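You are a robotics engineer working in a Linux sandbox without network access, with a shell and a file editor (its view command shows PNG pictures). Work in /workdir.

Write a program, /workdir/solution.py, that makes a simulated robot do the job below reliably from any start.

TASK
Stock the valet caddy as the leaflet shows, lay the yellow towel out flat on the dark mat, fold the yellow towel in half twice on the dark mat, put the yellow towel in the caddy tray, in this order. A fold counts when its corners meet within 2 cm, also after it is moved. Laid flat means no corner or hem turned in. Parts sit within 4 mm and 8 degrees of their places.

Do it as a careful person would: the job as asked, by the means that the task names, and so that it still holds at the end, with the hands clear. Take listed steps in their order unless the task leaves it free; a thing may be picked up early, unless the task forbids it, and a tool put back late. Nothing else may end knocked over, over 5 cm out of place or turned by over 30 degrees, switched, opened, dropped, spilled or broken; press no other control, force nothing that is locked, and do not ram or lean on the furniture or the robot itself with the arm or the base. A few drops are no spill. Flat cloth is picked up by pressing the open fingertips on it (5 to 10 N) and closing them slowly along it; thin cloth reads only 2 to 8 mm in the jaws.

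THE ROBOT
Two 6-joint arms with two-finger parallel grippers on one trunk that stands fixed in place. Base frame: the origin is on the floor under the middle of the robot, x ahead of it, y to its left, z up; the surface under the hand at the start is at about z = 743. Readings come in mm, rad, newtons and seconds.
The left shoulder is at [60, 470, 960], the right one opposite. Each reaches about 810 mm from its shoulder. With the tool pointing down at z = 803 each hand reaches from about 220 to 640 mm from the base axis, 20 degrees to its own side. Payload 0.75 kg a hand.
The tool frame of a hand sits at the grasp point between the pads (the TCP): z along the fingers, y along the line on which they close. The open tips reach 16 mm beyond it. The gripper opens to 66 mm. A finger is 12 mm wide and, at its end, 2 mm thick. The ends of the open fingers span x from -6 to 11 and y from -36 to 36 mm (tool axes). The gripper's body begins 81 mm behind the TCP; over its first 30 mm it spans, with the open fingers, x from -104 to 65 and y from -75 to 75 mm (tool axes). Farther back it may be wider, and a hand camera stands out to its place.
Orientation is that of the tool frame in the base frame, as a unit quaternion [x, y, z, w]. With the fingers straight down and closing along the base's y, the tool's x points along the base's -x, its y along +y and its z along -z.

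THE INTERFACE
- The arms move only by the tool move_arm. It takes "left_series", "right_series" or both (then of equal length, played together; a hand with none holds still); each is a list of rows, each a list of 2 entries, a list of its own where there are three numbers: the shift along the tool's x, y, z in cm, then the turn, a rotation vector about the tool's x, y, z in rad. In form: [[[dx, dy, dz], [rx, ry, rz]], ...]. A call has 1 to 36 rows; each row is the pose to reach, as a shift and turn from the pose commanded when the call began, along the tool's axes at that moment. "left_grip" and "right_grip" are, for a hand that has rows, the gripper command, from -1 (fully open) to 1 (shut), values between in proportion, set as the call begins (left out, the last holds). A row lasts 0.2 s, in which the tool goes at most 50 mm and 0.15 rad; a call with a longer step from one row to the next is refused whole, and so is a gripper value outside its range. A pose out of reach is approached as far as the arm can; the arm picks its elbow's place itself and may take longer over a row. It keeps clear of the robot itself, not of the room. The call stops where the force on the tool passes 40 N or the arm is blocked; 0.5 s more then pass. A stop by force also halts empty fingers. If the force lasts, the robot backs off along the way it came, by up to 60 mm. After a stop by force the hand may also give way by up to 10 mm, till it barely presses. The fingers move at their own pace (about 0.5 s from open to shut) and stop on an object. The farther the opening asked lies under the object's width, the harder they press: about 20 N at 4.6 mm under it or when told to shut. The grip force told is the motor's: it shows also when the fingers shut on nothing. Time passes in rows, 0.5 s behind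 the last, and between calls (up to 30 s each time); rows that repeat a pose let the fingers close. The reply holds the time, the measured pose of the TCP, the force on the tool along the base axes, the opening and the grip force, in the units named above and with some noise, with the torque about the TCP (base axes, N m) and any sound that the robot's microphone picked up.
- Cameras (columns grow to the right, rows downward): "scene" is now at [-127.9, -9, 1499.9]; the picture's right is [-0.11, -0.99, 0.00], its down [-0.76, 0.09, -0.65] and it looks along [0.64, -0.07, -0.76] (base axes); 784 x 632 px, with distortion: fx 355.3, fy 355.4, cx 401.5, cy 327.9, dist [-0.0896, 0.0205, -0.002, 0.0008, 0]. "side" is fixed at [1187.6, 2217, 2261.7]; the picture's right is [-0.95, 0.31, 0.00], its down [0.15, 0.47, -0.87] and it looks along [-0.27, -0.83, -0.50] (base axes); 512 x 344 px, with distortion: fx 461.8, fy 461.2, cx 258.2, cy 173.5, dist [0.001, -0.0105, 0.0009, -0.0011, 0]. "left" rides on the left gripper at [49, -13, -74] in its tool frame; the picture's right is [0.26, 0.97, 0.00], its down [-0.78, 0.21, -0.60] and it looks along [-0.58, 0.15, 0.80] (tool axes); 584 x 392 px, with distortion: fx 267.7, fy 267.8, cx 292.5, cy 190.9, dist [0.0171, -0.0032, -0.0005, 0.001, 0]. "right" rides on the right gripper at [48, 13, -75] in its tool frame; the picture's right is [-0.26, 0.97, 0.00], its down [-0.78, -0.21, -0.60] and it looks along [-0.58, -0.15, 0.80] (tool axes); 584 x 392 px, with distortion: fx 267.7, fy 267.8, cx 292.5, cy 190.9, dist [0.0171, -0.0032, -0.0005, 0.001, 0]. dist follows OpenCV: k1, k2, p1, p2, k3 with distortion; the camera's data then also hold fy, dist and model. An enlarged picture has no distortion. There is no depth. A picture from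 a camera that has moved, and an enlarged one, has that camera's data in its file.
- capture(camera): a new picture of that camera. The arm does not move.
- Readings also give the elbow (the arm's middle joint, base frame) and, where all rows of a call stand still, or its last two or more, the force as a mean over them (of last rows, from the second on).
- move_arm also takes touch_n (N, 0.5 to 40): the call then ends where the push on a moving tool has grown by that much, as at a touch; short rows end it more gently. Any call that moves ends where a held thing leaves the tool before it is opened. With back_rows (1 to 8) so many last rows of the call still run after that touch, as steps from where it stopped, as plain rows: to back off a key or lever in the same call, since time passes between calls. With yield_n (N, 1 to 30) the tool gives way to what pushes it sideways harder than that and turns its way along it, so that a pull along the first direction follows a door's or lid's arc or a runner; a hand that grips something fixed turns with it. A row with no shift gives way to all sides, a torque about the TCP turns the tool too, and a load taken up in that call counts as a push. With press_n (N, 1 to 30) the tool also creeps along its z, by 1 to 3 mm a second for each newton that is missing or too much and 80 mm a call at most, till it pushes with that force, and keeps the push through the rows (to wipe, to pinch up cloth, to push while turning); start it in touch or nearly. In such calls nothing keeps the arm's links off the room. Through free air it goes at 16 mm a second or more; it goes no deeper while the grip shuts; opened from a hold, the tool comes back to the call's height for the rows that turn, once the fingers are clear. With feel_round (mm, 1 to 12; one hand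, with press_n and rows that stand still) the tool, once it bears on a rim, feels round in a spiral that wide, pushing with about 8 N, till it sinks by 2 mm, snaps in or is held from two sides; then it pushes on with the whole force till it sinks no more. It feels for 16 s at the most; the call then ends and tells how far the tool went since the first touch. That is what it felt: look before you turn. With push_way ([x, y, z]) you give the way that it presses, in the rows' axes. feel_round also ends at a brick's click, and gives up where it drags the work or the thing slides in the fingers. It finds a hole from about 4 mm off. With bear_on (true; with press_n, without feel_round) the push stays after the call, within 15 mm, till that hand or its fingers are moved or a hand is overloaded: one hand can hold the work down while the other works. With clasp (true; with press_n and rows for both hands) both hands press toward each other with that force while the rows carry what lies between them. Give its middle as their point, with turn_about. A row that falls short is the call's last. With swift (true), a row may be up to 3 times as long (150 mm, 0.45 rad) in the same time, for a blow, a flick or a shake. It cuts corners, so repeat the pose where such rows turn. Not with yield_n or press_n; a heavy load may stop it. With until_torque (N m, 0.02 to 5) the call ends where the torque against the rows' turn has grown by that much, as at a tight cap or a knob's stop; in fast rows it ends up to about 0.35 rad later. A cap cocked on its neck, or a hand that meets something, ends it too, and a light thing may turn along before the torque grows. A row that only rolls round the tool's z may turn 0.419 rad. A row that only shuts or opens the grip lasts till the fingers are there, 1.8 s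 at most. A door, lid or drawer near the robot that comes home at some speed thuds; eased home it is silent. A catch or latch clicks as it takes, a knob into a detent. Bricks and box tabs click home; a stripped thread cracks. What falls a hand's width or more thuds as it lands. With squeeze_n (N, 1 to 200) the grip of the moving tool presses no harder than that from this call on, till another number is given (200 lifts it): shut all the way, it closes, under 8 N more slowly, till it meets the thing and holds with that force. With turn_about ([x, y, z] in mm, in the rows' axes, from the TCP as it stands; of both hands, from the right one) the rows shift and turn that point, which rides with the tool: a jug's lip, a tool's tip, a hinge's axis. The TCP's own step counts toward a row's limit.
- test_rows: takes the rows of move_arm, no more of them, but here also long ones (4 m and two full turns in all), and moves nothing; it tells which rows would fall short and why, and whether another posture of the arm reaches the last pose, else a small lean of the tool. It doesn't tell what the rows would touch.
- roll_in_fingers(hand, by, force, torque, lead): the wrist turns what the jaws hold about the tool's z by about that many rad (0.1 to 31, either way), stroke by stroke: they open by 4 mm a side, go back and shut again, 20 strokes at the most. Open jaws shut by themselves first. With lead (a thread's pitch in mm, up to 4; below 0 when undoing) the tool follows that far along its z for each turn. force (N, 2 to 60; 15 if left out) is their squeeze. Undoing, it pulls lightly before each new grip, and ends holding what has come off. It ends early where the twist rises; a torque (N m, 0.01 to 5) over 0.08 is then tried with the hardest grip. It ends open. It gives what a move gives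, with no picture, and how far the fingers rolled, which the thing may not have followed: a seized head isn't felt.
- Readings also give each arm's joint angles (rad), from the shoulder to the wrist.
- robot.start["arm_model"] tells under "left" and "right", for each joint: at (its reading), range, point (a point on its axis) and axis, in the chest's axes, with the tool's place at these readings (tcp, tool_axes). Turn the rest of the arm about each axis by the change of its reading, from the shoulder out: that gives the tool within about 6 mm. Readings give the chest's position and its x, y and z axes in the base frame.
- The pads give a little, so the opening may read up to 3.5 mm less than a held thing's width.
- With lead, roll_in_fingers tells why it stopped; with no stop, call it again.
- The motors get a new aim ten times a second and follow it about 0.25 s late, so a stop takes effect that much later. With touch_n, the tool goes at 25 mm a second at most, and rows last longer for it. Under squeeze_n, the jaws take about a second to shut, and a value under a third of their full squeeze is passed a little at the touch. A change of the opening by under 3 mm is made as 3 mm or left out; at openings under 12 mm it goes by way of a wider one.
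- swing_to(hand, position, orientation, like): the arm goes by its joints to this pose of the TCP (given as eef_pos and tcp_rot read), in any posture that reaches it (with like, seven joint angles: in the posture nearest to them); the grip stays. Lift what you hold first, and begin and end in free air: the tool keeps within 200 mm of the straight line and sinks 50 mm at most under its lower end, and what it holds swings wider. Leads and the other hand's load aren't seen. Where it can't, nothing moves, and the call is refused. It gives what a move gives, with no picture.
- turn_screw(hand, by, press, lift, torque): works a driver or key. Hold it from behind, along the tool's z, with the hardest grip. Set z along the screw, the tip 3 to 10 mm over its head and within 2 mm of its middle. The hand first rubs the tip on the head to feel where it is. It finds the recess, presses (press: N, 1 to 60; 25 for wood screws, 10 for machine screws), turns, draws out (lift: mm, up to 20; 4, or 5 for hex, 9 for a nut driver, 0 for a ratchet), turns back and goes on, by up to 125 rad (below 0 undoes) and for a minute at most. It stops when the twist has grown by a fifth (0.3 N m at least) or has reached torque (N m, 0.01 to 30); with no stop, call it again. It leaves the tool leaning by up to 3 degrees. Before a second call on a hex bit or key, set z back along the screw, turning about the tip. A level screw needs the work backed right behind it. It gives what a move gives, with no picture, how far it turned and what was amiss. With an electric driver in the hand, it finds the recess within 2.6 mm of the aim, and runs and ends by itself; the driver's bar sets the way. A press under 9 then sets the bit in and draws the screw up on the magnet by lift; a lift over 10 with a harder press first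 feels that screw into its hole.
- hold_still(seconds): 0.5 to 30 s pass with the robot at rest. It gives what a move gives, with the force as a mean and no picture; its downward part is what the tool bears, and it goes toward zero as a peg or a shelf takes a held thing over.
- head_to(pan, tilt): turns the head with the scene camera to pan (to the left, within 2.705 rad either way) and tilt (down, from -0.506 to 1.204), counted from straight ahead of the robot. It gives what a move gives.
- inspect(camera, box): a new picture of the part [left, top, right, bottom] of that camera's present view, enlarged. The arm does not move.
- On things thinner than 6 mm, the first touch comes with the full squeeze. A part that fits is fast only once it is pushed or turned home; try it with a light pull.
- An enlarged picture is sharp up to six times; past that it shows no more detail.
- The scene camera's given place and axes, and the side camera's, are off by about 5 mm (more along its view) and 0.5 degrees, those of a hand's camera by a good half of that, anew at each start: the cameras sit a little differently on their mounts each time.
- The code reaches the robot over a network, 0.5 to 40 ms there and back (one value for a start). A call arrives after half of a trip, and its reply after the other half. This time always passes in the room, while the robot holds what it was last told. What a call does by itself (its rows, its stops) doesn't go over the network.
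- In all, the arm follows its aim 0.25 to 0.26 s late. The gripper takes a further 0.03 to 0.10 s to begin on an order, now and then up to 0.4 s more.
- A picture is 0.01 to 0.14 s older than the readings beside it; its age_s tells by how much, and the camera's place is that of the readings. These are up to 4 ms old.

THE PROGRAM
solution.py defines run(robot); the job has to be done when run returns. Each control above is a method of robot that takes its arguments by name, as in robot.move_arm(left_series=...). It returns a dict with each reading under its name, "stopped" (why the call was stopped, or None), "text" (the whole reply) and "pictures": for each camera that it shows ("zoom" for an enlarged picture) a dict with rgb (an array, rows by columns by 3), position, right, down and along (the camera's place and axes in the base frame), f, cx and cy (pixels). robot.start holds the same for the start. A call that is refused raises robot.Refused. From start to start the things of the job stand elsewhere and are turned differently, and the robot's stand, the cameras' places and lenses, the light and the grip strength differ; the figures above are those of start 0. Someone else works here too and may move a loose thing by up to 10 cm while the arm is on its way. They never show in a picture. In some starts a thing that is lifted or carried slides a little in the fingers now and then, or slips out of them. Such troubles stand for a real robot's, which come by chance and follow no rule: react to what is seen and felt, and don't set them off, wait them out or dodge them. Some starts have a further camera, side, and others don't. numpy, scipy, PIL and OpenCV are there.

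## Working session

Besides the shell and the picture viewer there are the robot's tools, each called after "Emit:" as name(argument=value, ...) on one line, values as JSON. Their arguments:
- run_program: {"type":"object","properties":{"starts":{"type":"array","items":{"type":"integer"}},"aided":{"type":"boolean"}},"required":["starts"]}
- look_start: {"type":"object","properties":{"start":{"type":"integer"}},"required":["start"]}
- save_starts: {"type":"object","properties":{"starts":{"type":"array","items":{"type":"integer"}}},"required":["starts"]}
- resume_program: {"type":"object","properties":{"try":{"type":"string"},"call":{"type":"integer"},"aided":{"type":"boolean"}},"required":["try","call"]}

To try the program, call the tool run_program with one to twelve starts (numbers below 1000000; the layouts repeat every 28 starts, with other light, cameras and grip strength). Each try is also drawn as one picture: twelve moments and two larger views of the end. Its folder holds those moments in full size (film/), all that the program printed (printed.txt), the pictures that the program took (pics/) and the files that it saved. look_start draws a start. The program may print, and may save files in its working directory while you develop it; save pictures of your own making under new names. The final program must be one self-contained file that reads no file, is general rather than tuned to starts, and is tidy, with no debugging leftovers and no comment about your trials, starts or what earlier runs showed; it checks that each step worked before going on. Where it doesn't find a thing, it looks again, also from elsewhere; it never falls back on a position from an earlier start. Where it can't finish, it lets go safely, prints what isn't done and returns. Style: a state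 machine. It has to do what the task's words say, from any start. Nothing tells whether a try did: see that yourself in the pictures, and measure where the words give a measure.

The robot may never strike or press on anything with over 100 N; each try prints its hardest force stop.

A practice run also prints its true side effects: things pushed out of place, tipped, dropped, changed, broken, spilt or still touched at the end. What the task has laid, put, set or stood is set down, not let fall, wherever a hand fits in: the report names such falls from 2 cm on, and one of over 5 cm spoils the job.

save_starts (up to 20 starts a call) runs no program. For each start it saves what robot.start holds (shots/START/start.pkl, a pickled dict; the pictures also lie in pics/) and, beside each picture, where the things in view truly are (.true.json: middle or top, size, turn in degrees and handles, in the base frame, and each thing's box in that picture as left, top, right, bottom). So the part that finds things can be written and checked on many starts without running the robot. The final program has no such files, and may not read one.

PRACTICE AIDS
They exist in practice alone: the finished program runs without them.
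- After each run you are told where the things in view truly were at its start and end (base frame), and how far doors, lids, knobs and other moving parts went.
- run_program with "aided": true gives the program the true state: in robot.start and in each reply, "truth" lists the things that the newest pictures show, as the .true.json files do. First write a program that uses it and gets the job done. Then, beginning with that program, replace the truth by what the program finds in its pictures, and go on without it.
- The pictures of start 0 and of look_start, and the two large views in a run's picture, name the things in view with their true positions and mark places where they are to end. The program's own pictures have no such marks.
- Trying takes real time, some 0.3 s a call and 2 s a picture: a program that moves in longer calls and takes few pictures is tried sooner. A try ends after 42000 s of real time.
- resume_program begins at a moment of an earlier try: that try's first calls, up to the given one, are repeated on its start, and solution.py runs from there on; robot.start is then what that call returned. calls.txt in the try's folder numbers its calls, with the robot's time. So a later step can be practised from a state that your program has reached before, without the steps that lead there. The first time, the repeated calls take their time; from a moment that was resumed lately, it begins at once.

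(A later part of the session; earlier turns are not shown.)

```bash
cd /workdir; cat src/90_towel_job.py
```

```text
EASY_REACH = np.array([428.0, 0.0])         # both hands reach the near and far hem of a towel that lies here
SPREAD_SPOT = np.array([405.0, -50.0])      # and here they reach along its middle, one behind the other
FOLDING = [(190, 170), (146, 110), (118, 92)]    # the fingertips' way: short of the other end, and height
OVERLAP = np.array([0.0, 0.0])              # a corner is laid so far beyond the one under it, as the layers creep
RIDGE_OPENING = 50.0
ASIDE = 0.52                                # the right hand's tilt that makes room for the left


class Job(Stocking):
    """The further states, which spread, fold and stow the towel."""

    def __init__(self, robot):
        super().__init__(robot)
        self.towel = None       # its outline as last seen
        self.left_at = None     # where it was last put down
        self.shunned = None     # a point at which it has no corner to be taken
        self.layered = False    # whether its corners may lie on one another
        self.turns = {}         # for each hand that holds a corner, the yaw at which to lay it
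        self.lip = False        # whether its far hem was left standing up
        self.inset = HEM_INSET  # how far from its corners that hem was held
        self.spreads = 0        # how often it has been spread since it was opened out

    def free_near(self, spot, size=SIDE):
        """The point nearest to a spot at which a hand fits between a square of cloth and the stocked caddy."""
        return np.array([spot[0], max([spot[1]] + [foot[1] + size / 2 + 126 for _, foot in self.standing()])])

    def on_mat_near(self, spot, size=SIDE):
        """The like, for a square that is to lie wholly on the mat."""
        play = MAT_HALF - size / 2 - [9, 14]
        return np.clip(self.free_near(spot, size), self.mat.origin - play, self.mat.origin + play)

    def on_mat(self, outline):
        return bool(np.all(np.abs(self.mat.local(outline.border)) < MAT_HALF + 2 * FRINGE))

    def seek_towel(self):
        spots = [self.left_at] * (self.left_at is not None) + list(self.mat.world([[100, 370], [0, 0], [0, -400]]))
        for spot in spots:
            self.towel = scan(self.rig, self.rig.arms, spot, 430 if self.towel else 330)
            if len(self.towel.border):
                self.left_at = self.towel.middle
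                return self.towel
        raise Trouble("the towel is not to be seen")

    def find_towel(self):
        """Looks at the towel and decides what it needs next."""
        for arm in self.rig.arms:
            arm.obstacles = self.standing()
        outline, lipped, self.lip = self.seek_towel(), self.lip, False
        towel('scan')  # dev
        if abs(outline.box()[0].yaw) > 0.5 or not outline.measures(WHOLE, 90, 25, 90):
            return State.DRAW_OUT
        if (not lipped and outline.is_flat() and self.on_mat(outline) and abs(outline.box()[0].yaw) < 0.3
                and outline.quad()[:, 0].min() > DECK_X + 58):
            return State.FOLD_ONCE
        if lipped and outline.measures(WHOLE, 32, 12, 24):
            return State.TURN_BACK
        return State.SPREAD if outline.flaw(*NEAR_HEM) < 40 and self.spreads < 4 else State.DRAW_OUT

    def corner_pinch(self, arm, corner, inward, along, turn, laid_yaw, slide=STILL):
        """The place at which to pinch near a corner, so that the hand has about the laid yaw
        once it has made a turn."""
        way = unit(PINCH_WAY @ [inward, along])
        middle = corner + FLAP * (inward + along) + PINCH_OPENING / 2 * way
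        place = pinch_place(arm, middle, way, self.level_at(middle) + 1.5, laid_yaw - turn, stroke=slide)
        return place if place and abs(wrap(place.yaw + turn - laid_yaw)) < 1.2 else None

    def draw_out(self):
        """Hangs the towel from its best corner and draws it out along the bench."""
        rig, (left, right) = self.rig, self.rig.arms
        inner, scale = (self.towel.middle, 40) if self.shunned is None else (self.shunned, 8)
        for corner in sorted(self.towel.corners(), key=lambda corner: corner.flaw - length(corner.point - inner) / scale):
            along, inward = sorted(corner.ways, key=lambda way: way @ across(corner.inward))
            turn = wrap(-math.pi / 4 - bearing(inward))
            slides = [-45 * along - 25 * inward, -45 * along, -70 * inward] * self.layered + [STILL]
            pinches = ((self.corner_pinch(left, corner.point, inward, along, turn, math.pi / 4 - bearing(PINCH_WAY), slide), slide) for slide in slides)
            place, slide = next(((place, slide) for place, slide in pinches if place), (None, None))
            if place:
                break
        else:
            return self.fetch()
        trace('corner', corner.point, corner.flaw, corner.parts, corner.runs, place.yaw, turn, 'slide', slide)  # dev
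        rig.rest(right)
        self.shunned = place.tip[:2]
        if not pinch(rig, left, place, slide):
            raise Trouble("the fingers did not catch the towel")
        drop = math.sqrt(2) * SIDE - 40
        start = np.array([max(self.mat.origin[0] - 120, 325), max(self.mat.origin[1] - 170, -160)])
        yaw = min(place.yaw + turn + 2 * math.pi * np.arange(-1, 2), key=lambda yaw: abs(yaw + 0.7))
        self.left_at, self.shunned, self.spreads = np.array([start[0], 180.0]), None, 0
        lead(rig, {left: [at(place.tip[:2] + 50 * corner.inward, MAT_Z + drop + 25)]}, speed=160)
        lead(rig, {left: [at(start, MAT_Z + drop + 25)]}, {left: yaw}, pause=4)
        lead(rig, {left: [[start[0], y, MAT_Z + z] for y, z in ((start[1] + 100, drop - 40), (290, 50), (350, 25))]})
        towel('kite')  # dev
        return State.DOUBLE

    def fetch(self):
        """Brings a towel whose corners the left hand does not reach to the middle."""
        rig, outline = self.rig, self.towel
        points = outline.border + 35 * unit(outline.middle - outline.border)
        arm = min(rig.arms, key=lambda arm: length(outline.middle - arm.shoulder[:2]))
        middle = min([outline.middle, *points], key=lambda point: max(length(point - arm.shoulder[:2]), 580))
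        rig.rest(rig.other(arm))
        places = [pinch_place(arm, middle, across(heading(yaw)), CLOTH_Z + 8, yaw)
                  for yaw in arm.azimuth(middle) + np.arange(-2.4, 2.5, 0.4)]
        if not pinch(rig, arm, max(filter(None, places), default=None,
                                   key=lambda place: clearance(place, PINCH_OPENING, self.standing()))):
            raise Trouble("the fingers did not catch the towel")
        self.lay_down([arm])
        return State.FIND_TOWEL

    def double(self):
        """Takes the towel's trailing corner with the other hand and lays the towel down
        doubled, so that a corner next to the first one stands out on top."""
        rig, (left, right) = self.rig, self.rig.arms
        held = left.place.tip[:2]
        outline = glance(rig, right, held - 1.15 * SIDE * LEFTWARD)
        tip = outline.border[length(outline.border - held).argmax()]
        near = outline.border[length(outline.border - tip) < 80]
        inward = unit(unit(near - tip).sum(0))
        trace('tip', tip, length(tip - held), inward, [(c.point, c.flaw, c.runs) for c in outline.corners()[:1]])  # dev
        self.layered = bool(length(tip - held) < 1.05 * SIDE)
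        if self.layered:
            raise Trouble("the towel is not held by a corner")
        for middle, way in ((tip + 56 * inward - 13 * across(inward), inward), (tip + 35 * inward, across(inward))):
            if pinch(rig, right, pinch_place(right, middle, way, self.level_at(middle) + 1.5, 0.3)):
                break
        else:
            raise Trouble("the fingers did not catch the towel")
        drop, width = 0.72 * SIDE, span(rig) - 2
        end = np.array([DECK_X + drop + 125, max(self.mat.origin[1] + 55, -90)])
        track = laying(end, AHEAD, drop, 70.0, 24.0)
        lifted = at(between_hands(rig) - 50 * LEFTWARD, track[0, 2])
        self.left_at = end - 80 * AHEAD
        lead(rig, abreast(rig, [lifted, track[0] + [45, 10, 0]], width),
             {right: right.place.yaw + wrap(math.pi / 2 - bearing(inward))})
        width = stretch(rig, 365.0)
        lead(rig, abreast(rig, track[:1], width), pause=3)
        towel('hang1')  # dev
        lead(rig, abreast(rig, track[1:], width), speed=110)
        unpinch(rig, {right: -LEFTWARD})
        towel('triangle')  # dev
        return State.TAKE_SECOND

    def take_second(self):
        """Takes the corner next to the one that the left hand holds."""
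        rig, (left, right) = self.rig, self.rig.arms
        held = left.place.tip[:2]
        outline = glance(rig, right, held - [0.65 * SIDE, 0.65 * SIDE])
        corners = [corner for corner in outline.corners() if 0.66 < length(corner.point - held) / SIDE < 1.02]
        trace('second', [(c.point, c.flaw, c.runs, length(c.point - held)) for c in corners[:2]])  # dev
        if not corners or corners[0].flaw > 8:
            raise Trouble("no second corner of the towel stands out")
        corner = corners[0]
        along, inward = sorted(corner.ways, key=lambda way: -way @ (held - corner.point))
        turn = -bearing(inward)
        place = self.corner_pinch(right, corner.point, inward, along, turn, bearing(PINCH_WAY) - math.pi / 2)
        if not pinch(rig, right, place):
            raise Trouble("the fingers did not catch the towel")
        self.turns = {left: left.place.yaw + math.pi / 4, right: place.yaw + turn}
        return State.OPEN_OUT

    def open_out(self):
        """Lifts the towel by the two corners and lays it out toward the robot."""
        rig, middle = self.rig, self.on_mat_near(SPREAD_SPOT)
        depth, inset = FLAP - FRINGE + PINCH_OPENING * PINCH_WAY
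        track = laying(middle - (SIDE / 2 - depth) * AHEAD, -AHEAD, SIDE - depth - 3, 60.0, 22.0)
        top, width = track[0, 2], min(span(rig), SIDE - 2 * inset - 5)
        way = unit((rig.left.place.tip - rig.right.place.tip)[:2])
        self.left_at = middle
        lead(rig, abreast(rig, [at(between_hands(rig) + 60 * AHEAD, top)], width, way))
        lead(rig, abreast(rig, [at(middle, top)], width), self.turns)
        width = stretch(rig, SIDE - 2 * inset + 26)
        lead(rig, abreast(rig, track[:1], width), pause=4)
        lead(rig, abreast(rig, track[1:], width), speed=110)
        towel('laid2'); trace('span', span(rig), width); jaws(rig, rig.left); jaws(rig, rig.right)  # dev
        unpinch(rig, {arm: PINCH_WAY * [-1, arm.side] - 0.15 * AHEAD for arm in rig.arms})
        return State.FIND_TOWEL

    def turn_over(self, hem, depth, layers, middle):
        """Takes a hem with one fingertip of each hand standing so deep within it, on so many
        layers, and lays the towel out around a middle with that hem on the other side. Returns
        where the fingertips are to let go."""
        rig, way, places = self.rig, AHEAD if hem == NEAR_HEM else -AHEAD, {}
        corners, inward = self.towel.hem(*hem)
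        sweep, grasp = np.sign(depth) * inward, abs(depth)
        for arm, corner, other in zip(rig.arms, corners, corners[::-1]):
            held = corner + (FRINGE + depth) * inward + self.inset * unit(other - corner)
            places[arm] = scoop_place(arm, held, sweep, self.level_at(held), layers, -arm.side * math.pi / 2)
        hover(rig, places, SCOOP_OPENING)
        for arm, place in places.items():
            scoop(rig, arm, place, sweep)
            if not has_cloth(arm):
                raise Trouble("the fingers did not catch the towel's hem")
        self.left_at = middle
        track = laying(middle + (SIDE / 2 - grasp) * way, way, SIDE - grasp, 50.0, 10.0)
        width = hoist(rig, inward, at([EASY_REACH[0], middle[1]], track[0, 2]), wrap(bearing(way) - bearing(inward)))
        if hem == FAR_HEM:
            width = stretch(rig, SIDE - self.inset)
        lead(rig, abreast(rig, track[:1], width), pause=4)
        lead(rig, abreast(rig, track[1:], width), speed=110)
        towel('laid')  # dev
        return abreast(rig, at(track[-1], CLOTH_Z + 5), width)

    def spread(self):
        """Turns the towel over by its near hem, so that what was tucked under comes to lie on top.
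        The scooped hem keeps a crease and is left standing up as a lip."""
        self.spreads += 1
        self.inset = 22.0 + min(self.towel.raggedness(NEAR_HEM, 60) / 2, 18)
        unroll(self.rig, self.turn_over(NEAR_HEM, HEM_GRASP, 1, self.free_near(EASY_REACH - 15 * AHEAD)), AHEAD)
        self.lip = True
        return State.FIND_TOWEL

    def turn_back(self):
        """Turns the towel over onto the mat by the lip, which bends the crease out of it."""
        self.turn_over(FAR_HEM, -8.0, 0, self.on_mat_near(EASY_REACH))
        let_lie(self.rig, dict.fromkeys(self.rig.arms, -AHEAD), 20.0)
        return State.FIND_TOWEL

    def ridge_places(self, middles, way):
        """For each hand, the place at which its fingertips close along a way on a point."""
        (left, right), (near, far) = self.rig.arms, middles
        ahead = pinch_place(right, far, way, CLOTH_Z, 0.0)
        behind = (pinch_place(left, near, way, CLOTH_Z, -math.pi, tilt) for tilt in np.arange(0.0, 0.6, 0.05))
        return {left: ahead and next((place for place in behind if place and hands_apart(place, ahead) > 28), None), right: ahead}

    def midway(self, arm, guess, way):
        """The point near a guess that a hovering hand sees halfway between two hems."""
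        edges = Frame(guess, bearing(way)).local(Outline([self.rig.look(arm)], guess, 250).edge_points())
        hems = [edges[(side * edges[:, 0] > 120) & (np.abs(edges[:, 1]) < 40), 0] for side in (1, -1)]
        trace('ERR midway', guess, [len(h) for h in hems], [np.median(h) for h in hems if len(h)])  # dev
        return guess + sum(map(np.median, hems)) / 2 * way if min(map(len, hems)) > 10 else guess

    def fold_once(self):
        """Pinches the towel up along its middle, so that its halves fall together, and lays it
        down with its open side to the left."""
        rig, corners = self.rig, self.towel.quad()
        ends = [corners[list(hem)].mean(0) for hem in (NEAR_HEM, FAR_HEM)]
        line = unit(ends[0] - ends[1])
        middles = [end - arm.side * 58 * line for arm, end in zip(rig.arms, ends)]
        hover(rig, self.ridge_places(middles, across(line)), 0.0, 125.0)
        middles = [self.midway(arm, middle, across(line)) for arm, middle in zip(rig.arms, middles)]
        c = towel('before'); self.before = c; trace('ERR true', np.mean(middles, 0) - c[:, :2].mean(0), corners.mean(0) - c[:, :2].mean(0), middles)  # dev
        places = self.ridge_places(middles, across(line))
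        pinch_together(rig, places, RIDGE_OPENING)
        end = self.free_near([max(DECK_X + 100, self.mat.origin[0] - MAT_HALF[0] + 32) + SIDE / 2, -105], 2 * HEM_GRASP)
        track = skimming(end, -LEFTWARD, SIDE / 2 - 14)
        self.left_at, self.shunned, self.layered = end + SIDE / 6 * LEFTWARD, end, True
        tilts = {rig.left: -0.25}
        width = hoist(rig, STILL, track[0] - [0, 60, 0], wrap(math.pi - bearing(line)), tilts)
        towel('hung'); trace('ERR end', end, [length(p.lean) for p in places.values()])  # dev
        lead(rig, abreast(rig, track, width, -AHEAD), tilts=tilts, speed=80)
        let_lie(rig, dict.fromkeys(rig.arms, -LEFTWARD))
        self.withdraw()
        even = self.seek_towel().measures(np.tile([WHOLE, HALF], 2), 35, 25, 35)
        trace('FOLD turned', fold_dist(towel('turned'))); even and match(self)  # dev
        if not even:
            raise Trouble("the first fold is not even")
        return State.FOLD_AGAIN

    def take_end(self):
        """Scoops up both layers of the folded towel's near end; returns how far each hand holds it
        from its corner, inward and to the left."""
        rig, (left, right), offsets = self.rig, self.rig.arms, {}
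        corners, inward = self.towel.hem(*NEAR_HEM)
        corners = dict(zip(rig.arms, corners))

        def place(arm, attempt=0):
            inset, tilt, more_dip = (-24, 0.0, 0.0) if arm is left else (20, ASIDE, 0.05)
            grasp = END_GRASP + 4 * attempt
            held = corners[arm] + (FRINGE + grasp) * inward + inset * across(inward)
            return scoop_place(arm, held, inward, MAT_Z, 2, math.pi / 2, tilt, grasp, more_dip + 0.03 * attempt)

        hover(rig, {arm: place(arm) for arm in rig.arms}, SCOOP_OPENING)
        for arm, least in ((left, 2.3), (right, 1.2)):
            for attempt in range(3):
                held = scoop(rig, arm, place(arm, attempt), inward, END_GRASP + 4 * attempt)
                trace('ERR scooped', arm.name, arm.width)  # dev
                if has_cloth(arm) and arm.width > least:
                    break
            if not has_cloth(arm):
                raise Trouble("the fingers did not catch the towel's end")
            offsets[arm] = Frame(corners[arm], bearing(inward)).local(held)
        return offsets

    def fold_again(self):
        """Lifts the near end and draws it back till the far one is in easy reach; then lays it on that one."""
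        rig, (left, right), slide = self.rig, self.rig.arms, 95.0
        way = unit(np.array([1, -1, -1, 1]) @ self.towel.quad())
        offsets = self.take_end()
        width, line = 0.99 * span(rig), unit((left.place.tip - right.place.tip)[:2])
        far_end = Frame(between_hands(rig) + (SIDE - END_GRASP - slide) * way, bearing(way))
        track = [at(far_end.world([-back, 0]), MAT_Z + height) for back, height in [(SIDE - END_GRASP - slide - 10, 70)] + FOLDING]
        self.left_at, self.shunned = far_end.world([-SIDE / 4, 0]), far_end.world([-SIDE / 2, -SIDE / 4])
        towel('held'); trace('ERR held', *offsets.values(), [arm.width for arm in rig.arms])  # dev
        lead(rig, abreast(rig, track[:2], width, line), tilts={right: ASIDE}, speed=90, pause=2)
        towel('pulled')  # dev
        guess = far_end.world([25, width / 2 - offsets[left][1]])
        for tilt, stops in ((-0.22, track[2:]), (-0.36, [track[-1] + at(15 * across(way), 0.0)])):
            lead(rig, abreast(rig, stops, width, line), tilts={left: tilt, right: ASIDE}, speed=90, pause=3)
            view = rig.look(left)
            under = Outline([view], guess, 200).corner_near(guess, [-way, -across(way)])
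            keep('lower', view, guess=guess, side=1); trace('ERR lower', guess, under)  # dev
            if under is not None:
                break
        else:
            raise Trouble("the towel's far end is not to be seen")
        spot = Frame(under, far_end.yaw).world(offsets[left] * [-1, 1] + OVERLAP)
        ends = {arm: at(spot + shift, MAT_Z + 4 * LAYER + 7)
                for arm, shift in ((left, 0), (right, (offsets[left] - offsets[right])[0] * way - width * across(way)))}
        lead(rig, {arm: [end + at(-75 * way, 58.0), end + at(-45 * way, 30.0), end + 6 * UP] for arm, end in ends.items()},
             dict.fromkeys(ends, math.pi / 2 + far_end.yaw), {right: ASIDE}, speed=70, pause=2)
        for _ in range(2):
            rig.go({arm: arm.place.with_tip(end) for arm, end in ends.items()}, speed=30, pause=2)
        towel('placed'); trace('ERR tips', *[arm.place.tip - end for arm, end in ends.items()])  # dev
        let_lie(rig, dict.fromkeys(ends, way))
        self.withdraw()
        if not self.seek_towel().measures(HALF, 35, 35, 40):
            raise Trouble("the second fold is not even")
        trace('FRAME', self.towel.box()[0].yaw); trace('FOLD rough', fold_dist(towel('rough')))  # dev
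        rig.rest(right)
        smooth(rig, left, self.towel.quad()[FAR_LEFT], unit(2 * way + across(way)), MAT_Z + 4 * LAYER)
        even = self.seek_towel().measures(HALF, 30, 25, 30)
        trace('FRAME', self.towel.box()[0].yaw); trace('FOLD2', fold_dist(towel('fold2'))); examine(self, self.rig.left, 'mat')  # dev
        if not even:
            raise Trouble("the second fold is not even")
        return State.STOW

    def withdraw(self):
        """Raises both hands and parts them."""
        self.rig.go({arm: arm.within_reach(arm.place.at_height(HOVER_Z).shifted([-20, 90 * arm.side, 0]))
                     for arm in self.rig.arms})

    def stowings(self, packet, held, yaw):
        """The ways to draw the folded towel over a rim squarely into the tray, the best first: the
        hand's last place and the way in which it goes there."""
        arm = self.rig.right
        for quarters in (3, 2, 1):
            laid = Frame(self.caddy.world(TRAY_MIDDLE), self.caddy.yaw + quarters * math.pi / 2)
            end, way = laid.world(packet.local(held) - [0, 4]), -across(heading(laid.yaw))
            last = Place(at(end, TRAY_Z + TIP + 14), arm.azimuth(end) + wrap(yaw + laid.yaw - packet.yaw - arm.azimuth(end)))
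            if (arm.reaches(last, last.shifted(at(25 * way, 30.0))) and abs(last.yaw - arm.azimuth(end)) < 2.4
                    and min(clearance(place, SCOOP_OPENING, arm.obstacles) for place in (last, last.shifted(at(10 * way, 20.0)))) > 5):
                trace('LAID', laid.yaw, quarters)  # dev
                yield last, way

    def stow(self):
        """Takes the folded towel by its closed edge and draws it over the rim into the tray."""
        rig, arm = self.rig, self.rig.right
        rig.rest(rig.left)
        self.locate_caddy()
        corners, inward = self.towel.hem(FAR_RIGHT, NEAR_RIGHT)
        packet = Frame(self.towel.quad().mean(0), bearing(inward) - math.pi / 2)
        held = np.mean(corners, 0) + (FRINGE + STACK_GRASP) * inward
        place = scoop_place(arm, held, inward, MAT_Z, 4, packet.yaw, grasp=STACK_GRASP)
        last, way = next(self.stowings(packet, held, place.yaw) if place else iter(()), (None, None))
        if last is None:
            raise Trouble("the folded towel or the tray is out of reach")
        held = scoop(rig, arm, place, inward, STACK_GRASP)
        if not has_cloth(arm):
            raise Trouble("the fingers did not catch the folded towel")
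        trace('FOLD held', fold_dist(towel('held3')), arm.width)  # dev
        drop = SIDE / 2 - STACK_GRASP
        track = over_rim(last.point[:2], way, drop)
        high = HOLE_Z + BOTTLE.height + drop + 45
        self.left_at, self.shunned = self.caddy.world(TRAY_MIDDLE), track[-1, :2]
        lead(rig, {arm: [at(held + 20 * inward, MAT_Z + 0.5 * drop), at(held + 0.6 * drop * inward, MAT_Z + drop),
                         at(held + 0.6 * drop * inward, high)]}, speed=90)
        lead(rig, {arm: [at(track[0], high)]}, {arm: last.yaw}, speed=100)
        lead(rig, {arm: track[:1]}, pause=3)
        lead(rig, {arm: track[1:]}, speed=70)
        trace('FOLD in', fold_dist(towel('in'))); jaws(rig, arm)  # dev
        let_lie(rig, {arm: way})
        return State.CHECK_TRAY

    def check_tray(self):
        rig = self.rig
        self.towel = scan(rig, [rig.right], self.left_at, 330)
        c = towel('tray'); trace('TRAY', self.caddy.local(self.towel.middle) - TRAY_MIDDLE, fold_dist(c)); examine(self, rig.right, 'tray'); tidy(self)  # dev
        if not self.towel.measures(HALF, 45, 35, 50):
            raise Trouble("the towel does not lie folded in the tray")
        rig.rest(rig.right)
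        return State.DONE

    def lay_down(self, holders):
        """Puts down the towel, however it hangs from the hands, where both reach it."""
        rig = self.rig
        if len(holders) == 2 and span(rig) < 200:
            rig.stay([holders.pop()], 3, opening=SCOOP_OPENING)
        for arm in set(rig.arms) - set(holders):
            rig.rest(arm)
        drop = SIDE if len(holders) == 2 else 1.3 * SIDE
        yaws = {arm: np.clip(arm.place.yaw, *arm.azimuth(EASY_REACH) + np.array([-2.0, 2.0])) for arm in holders}
        width = min(span(rig), SIDE - 2 * HEM_INSET) * (len(holders) - 1)
        track = np.array([at(EASY_REACH + [x, 0], MAT_Z + z) for x, z in ((170, drop + 30), (150, 0.8 * drop), (-110, 15))])
        self.left_at, self.shunned = EASY_REACH, track[-1, :2]
        lead(rig, {arm: [at(arm.place.tip, track[0, 2]), *abreast(rig, track, width)[arm]] for arm in holders}, yaws)
        let_lie(rig, {arm: -AHEAD for arm in holders})

    def let_go(self):
        """Puts down whatever the hands hold."""
        super().let_go()
        holders = [arm for arm in self.rig.arms if has_cloth(arm)]
        if any(arm.place.tip[2] > MAT_Z + 45 for arm in holders):
            self.lay_down(holders)
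        elif holders:
            self.shunned = holders[0].place.tip[:2]
            let_lie(self.rig, {arm: STILL for arm in holders})
```

```bash
cd /workdir; cat src/70_cloth.py
```

```text
# ---------------------------------------------------------------- handling the towel

PINCH_OPENING = 44.0
SCOOP_OPENING = 38.0
PINCH_WAY = heading(math.pi / 2)    # a corner pinch closes this way: inward, and along the hem that will be held
FLAP = 17.0             # the cloth that it leaves beyond its outer fingertip
HEM_GRASP = 26.0        # so much of a hem is between the fingers that have scooped it up
HEM_INSET = 26.0        # and so far from its corner
END_GRASP = 29.0        # so much of the folded towel
STACK_GRASP = 48.0      # and of the twice folded one
LAYER = 1.9             # the cloth's thickness
DIPS = {0: -0.12, 1: 0.033, 2: 0.135, 4: 0.2}       # a hand's lean with one fingertip on so many layers
PRESS = 6.0             # newtons
CREEP = 2.0             # a hand lands this much farther from its shoulder than it came down
TRAIL = 9.0             # a pressing hand ends a slide this far short
STILL = np.zeros(2)
AHEAD, LEFTWARD = np.eye(2)


def pinch_place(arm, middle, way, level, yaw, tilt=0.0, stroke=STILL, dip=0.0):
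    """The place, with a yaw near the one given, at which the fingertips close along about a way
    on a point, and from which they can make a stroke. The hand leans along its heading by the
    tilt, or more, and along the way by the dip. None if out of reach."""
    azimuth = arm.azimuth(middle)
    yaws = azimuth + wrap(bearing(way) + np.array([0.5, -0.5]) * math.pi - azimuth)
    leans = sorted(np.arange(tilt or -0.35, 0.76, 0.05), key=abs)
    for square in sorted(yaws, key=lambda other: abs(wrap(other - yaw))):
        outward = np.sign(math.cos(square - azimuth))
        for askew, lean in itertools.product((0.0, 0.15, -0.15, 0.3, -0.3, 0.45, -0.45, 0.6, -0.6), leans):
            ahead = heading(square + askew)
            place = Place(np.zeros(3), square + askew, outward * lean * ahead + dip * (way @ across(ahead)) * across(ahead))
            place = standing_on(place, at(middle, level))
            ends = [place, place.shifted(at(stroke, 0.0))]
            if (all(clearance(end, PINCH_OPENING, arm.obstacles) > 7 for end in ends)
                    and arm.reaches(*ends, place.shifted(at(6 * heading(azimuth), 25.0)))):
                return place
    return None


def standing_on(place, point):
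    """A place shifted so that the fingertips stand on a point with their lower corners."""
    return place.with_tip(point + 8 * abs(place.axes[2, 0]) * UP)


def land(rig, arm):
    """Presses the fingertips down until they sink no more."""
    for _ in range(4):
        before = arm.place.tip[2]
        rig.press({arm: STILL}, PRESS, rows=6)
        trace('  pressed', arm.place.tip, arm.force)  # dev
        if arm.force[2] > 5 and (arm.place.tip[2] > before - 0.7 or arm.place.tip[2] < CLOTH_Z + 1):
            return


def hover(rig, places, opening, height=55.0):
    """Brings the hands over their places, unless they are there."""
    if not all(places.values()):
        raise Trouble("the towel is out of reach")
    if all(length(arm.place.tip[:2] - place.tip[:2]) < 25 and abs(arm.place.yaw - place.yaw) < 0.3 for arm, place in places.items()):
        return
    for arm in list(places) * (len(places) - 1):
        rig.rest(arm)
    rig.go({arm: [arm.within_reach(stop) for stop in (arm.place.at_height(max(arm.place.point[2], HOVER_Z)),
                                                      place.at_height(HOVER_Z), place.shifted(height * UP))]
            for arm, place in places.items()}, opening=opening, pause=1)


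def press_down(rig, arm, place, opening):
    """Brings the fingertips down on a place until they press there."""
    hover(rig, {arm: place}, opening)
    place = place.shifted(at(-CREEP * heading(arm.azimuth(place.tip)), 0.0))
    rig.go({arm: place.shifted(32 * UP)}, speed=60, opening=opening, pause=2)
    for height in (20, 10, 3):
        if arm.place.tip[2] > place.tip[2] + height + 3:
            rig.move({arm: arm.place.with_tip(place.tip + height * UP)}, speed=40, pause=2)
        trace('  down', arm.place.tip - place.tip, (arm.place.lean - place.lean) * 1000)  # dev
    land(rig, arm)


def close_on(rig, arm, sweep=STILL):
    """Closes the pressing fingertips along the cloth and eases off."""
    rig.press({arm: sweep}, PRESS, rows=7, opening=0.0, squeeze_n=16)
    trace('  pinched', arm.place.tip, arm.width)  # dev
    rig.go({arm: arm.place.shifted(10 * UP)}, speed=50)
    jaws(rig, arm)  # dev


def has_cloth(arm):
    return 0.9 < arm.width < 20


def pinch(rig, arm, place, slide=STILL):
    """Pinches up the top layer of cloth, which it may first slide off those under it; tells
    whether it was caught."""
    press_down(rig, arm, place, PINCH_OPENING)
    if slide.any():
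        rig.press({arm: slide + TRAIL * unit(slide)}, PRESS, rows=10)
    close_on(rig, arm)
    return has_cloth(arm)


def pinch_together(rig, places, opening):
    """Pinches the cloth up with both hands at once."""
    hover(rig, places, opening)
    for arm, place in places.items():
        press_down(rig, arm, place, opening)
    rig.press(dict.fromkeys(places, STILL), PRESS + 2, rows=4)
    trace('ERR landed', *[a.place.tip - p.tip for a, p in places.items()])  # dev
    rig.press(dict.fromkeys(places, STILL), PRESS + 2, rows=9, opening=0.0, squeeze_n=20)
    trace('ERR shut', *[a.place.tip - p.tip for a, p in places.items()], [a.width for a in places])  # dev
    if not all(map(has_cloth, places)):
        rig.press(dict.fromkeys(places, STILL), PRESS, rows=5, opening=opening)
        lift_off(rig, places)
        raise Trouble("the fingers did not catch the towel")


def scoop_place(arm, held, inward, level, layers, yaw, tilt=0.0, grasp=HEM_GRASP, more_dip=0.0):
    """The place at which one fingertip stands on some layers of cloth and the other beside them."""
    middle = held - (grasp + SCOOP_OPENING - HEM_GRASP) / 2 * inward
    return pinch_place(arm, middle, inward, level + layers * LAYER / 2, yaw, tilt, held - middle,
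                       dip=DIPS[layers] + more_dip)


def scoop(rig, arm, place, inward, grasp=HEM_GRASP):
    """Holds the cloth down with one fingertip while the other sweeps its edge up against it;
    returns the point that was held down."""
    press_down(rig, arm, place, grasp + SCOOP_OPENING - HEM_GRASP)
    way = unit(arm.place.axes[:2, 1] * (arm.place.axes[:2, 1] @ inward))
    held = arm.place.tip[:2] + arm.width / 2 * way
    close_on(rig, arm, (arm.width / 2 + 4) * way)
    trace('  scooped', held, arm.place.tip[:2] - held, arm.width)  # dev
    return held


def lift_off(rig, arms):
    rig.move({arm: arm.within_reach(arm.place.shifted(60 * UP)) for arm in arms}, speed=70)


def drag(rig, arm, point, shift, level):
    """Presses the fingertips on the top layer and draws it along by a shift."""
    press_down(rig, arm, pinch_place(arm, point, across(heading(arm.azimuth(point))), level, arm.azimuth(point), stroke=shift), 0.0)
    goal = arm.place.tip[:2] + shift
    for lag in (4, 2, 2, 2):
        rest = goal - arm.place.tip[:2]
        if rest @ unit(shift) < 2:
            break
        rig.press({arm: rest + lag * unit(rest)}, PRESS, rows=5)
        trace('  drag', shift, goal - arm.place.tip[:2])  # dev
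    lift_off(rig, [arm])


def smooth(rig, arm, corner, outward, level):
    """Strokes a corner flat: one fingertip holds the cloth down while the other slides out over it."""
    stroke = (FULL_OPENING / 2 + TRAIL) * outward
    place = pinch_place(arm, corner - FULL_OPENING * outward, outward, level, arm.azimuth(corner), stroke=stroke, dip=0.04)
    press_down(rig, arm, place, 0.0)
    for opening in np.linspace(0, FULL_OPENING, 6)[1:]:
        rig.press({arm: stroke / 5}, PRESS, rows=3, opening=opening)
        trace('  smooth', arm.place.tip - at(corner, 0.0), arm.width, arm.force)  # dev
    lift_off(rig, [arm])


def lead(rig, tracks, yaws=None, tilts=None, speed=130.0, pause=1):
    """Takes the fingertips that hold the towel through points, turning the hands evenly to
    their last yaws and tilts, and leaning them further only where their reach asks it."""
    tracks = {arm: np.vstack([arm.place.tip, points]) for arm, points in tracks.items()}
    legs = np.max([length(np.diff(points, axis=0)) for points in tracks.values()], 0) + 1e-3
    marks = np.r_[0, np.cumsum(legs)]
    stops = np.concatenate([np.linspace(a, b, math.ceil((b - a) / (0.2 * speed)) + 1)[1:]
                            for a, b in zip(marks, marks[1:])])
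    paths = {arm: [] for arm in tracks}
    for arm, points in tracks.items():
        start, tilt = arm.place, (tilts or {}).get(arm, 0.0)
        turn, extra = (yaws or {}).get(arm, start.yaw) - start.yaw, start.lean - tilt * heading(start.yaw)
        for share in stops / marks[-1]:
            tip = np.array([np.interp(share * marks[-1], marks, column) for column in points.T])
            yaw = start.yaw + share * turn
            place = Place(tip, yaw, tilt * heading(yaw) + (1 - share) * extra).with_tip(tip)
            paths[arm].append(arm.within_reach(place).with_tip(tip))
        if min(clearance(place, arm.width, arm.obstacles) for place in paths[arm]) < -3:
            raise Trouble(f"the {arm.name} hand has no room")
    rig.go(paths, speed=1.5 * speed, pause=pause)
    if any(arm.width < 0.5 for arm in tracks):
        raise Trouble("the towel slipped out of the fingers")


def unpinch(rig, outwards):
    """Lands the pinches, which hang low over the bench, backward so that their flaps trail
    outward; then opens the pressing fingers, which draws the pinched loops flat again."""
    paths = {}
    for arm, way in outwards.items():
        here = arm.place
        spot = here.tip[:2] - 12 * way
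        place = pinch_place(arm, spot, across(heading(here.yaw)), CLOTH_Z + 6, here.yaw, stroke=40 * way)
        paths[arm] = place if place and abs(place.yaw - here.yaw) < 1 else here.with_tip(at(spot, CLOTH_Z + 6))
    rig.go(paths, speed=50, pause=1)
    for arm in outwards:
        land(rig, arm)
    for opening in np.linspace(0, PINCH_OPENING + 6, 4):
        slide = PINCH_OPENING / 6 + 2 if opening else 18
        rig.press({arm: slide * way for arm, way in outwards.items()}, PRESS, rows=4, opening=opening)
        trace('  unpinch', *[arm.place.tip for arm in outwards])  # dev
    lift_off(rig, outwards)


def let_lie(rig, outwards, opening=SCOOP_OPENING):
    """Opens the hands and draws each up and outward off the towel."""
    rig.stay(list(outwards), 3, opening=opening)
    rig.go({arm: arm.within_reach(arm.place.shifted(at(20 * way, 45.0))) for arm, way in outwards.items()}, speed=60)


def unroll(rig, ends, way):
    """Lets go of a hem that is laid last, and brushes its curl out along the way."""
    stroke = at((HEM_GRASP + 9) * way, 0.0)
    places = {arm: arm.within_reach(arm.place.with_tip(end + stroke)) for arm, end in ends.items()}
    for share in (0.0, 0.0, 0.3, 0.65, 1.0):
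        if share == 0.3:
            rig.stay(list(ends), 3, opening=18.0)
        rig.go({arm: places[arm].with_tip(end + share * stroke) for arm, end in ends.items()}, speed=35, pause=1)
    lift_off(rig, ends)


def span(rig):
    return float(length(rig.left.place.tip - rig.right.place.tip))


def between_hands(rig):
    return (rig.left.place.tip[:2] + rig.right.place.tip[:2]) / 2


def abreast(rig, middles, width, way=LEFTWARD):
    """Tracks for both hands, a width apart about the middles, the left one along the way."""
    return {arm: np.asarray(middles) + arm.side * width / 2 * at(way, 0.0) for arm in rig.arms}


def hoist(rig, inward, goal, turn, tilts=None):
    """Lifts a hem that both hands hold till the towel hangs free, and turns it on the way to
    a point; returns how far apart the hands are."""
    width, way = span(rig) - 1, bearing(rig.left.place.tip - rig.right.place.tip)
    lifted = at(between_hands(rig) + 50 * inward, goal[2])
    lead(rig, abreast(rig, [lifted], width, heading(way)), tilts=tilts, speed=110)
    shares = np.linspace(0, 1, 7)[1:]
    lead(rig, abreast(rig, lifted + shares[:, None] * (goal - lifted), width, heading(way + shares * turn)),
         {arm: arm.place.yaw + turn for arm in rig.arms}, tilts, speed=100, pause=3)
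    return width


def stretch(rig, most):
    """Draws the right hand away from the left till the towel between them is just taut."""
    left, right = rig.arms
    way, pulls = unit(right.place.tip - left.place.tip), []
    while span(rig) < most:
        rig.go({right: right.within_reach(right.place.shifted(8 * way))}, speed=40, pause=1)
        pulls.append((left.force - right.force) @ way / 2)
        trace('  stretch', span(rig), pulls[-1])  # dev
        if pulls[-1] > min(pulls) + 3.0:
            break
    return span(rig) - 6


def laying(end, way, drop, slide, last_height):
    """The track along a way on which cloth that hangs by the drop below the fingertips is drawn
    out flat, while its low edge trails by the slide."""
    curve = [(0.0, 0.0, 1.0), (0.0, 0.35, 1.0), (0.2, 0.7, 0.85), (0.5, 0.85, 0.68), (0.8, 0.9, 0.41),
             (0.94, 0.95, 0.21), (1.0, 1.0, 0.0)]
    track = np.array([at(end - ((1 - a) * drop + (1 - b) * slide) * way, MAT_Z + max(c * drop, last_height))
                      for a, b, c in curve])
    track[0, 2] += 35
    track[:, 0] = track[:, 0].clip(DECK_X + 62, min(640, 745 + end[1]))
    return track


def skimming(end, way, drop):
    """The like for cloth that hangs double: it lands at a shallow slope, so that both hems trail."""
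    curve = [(-45, drop + 35), (-45, drop + 12), (65, drop - 28), (0.8 * drop, 0.45 * drop), (drop, 12.0)]
    return np.array([at(end + (run - drop) * way, MAT_Z + height) for run, height in curve])


def over_rim(end, way, drop):
    """The track along a way on which cloth that hangs by the drop is drawn over the tray's rim."""
    arc = (drop - 25) * heading(np.radians([65, 40, 15]))
    return np.array([at(end + (run - drop - 18) * way, RIM_Z + height)
                     for run, height in [(-50, drop - 3), (-5, drop - 12), *arc, (drop - 5, 5), (drop + 18, -7)]])
```

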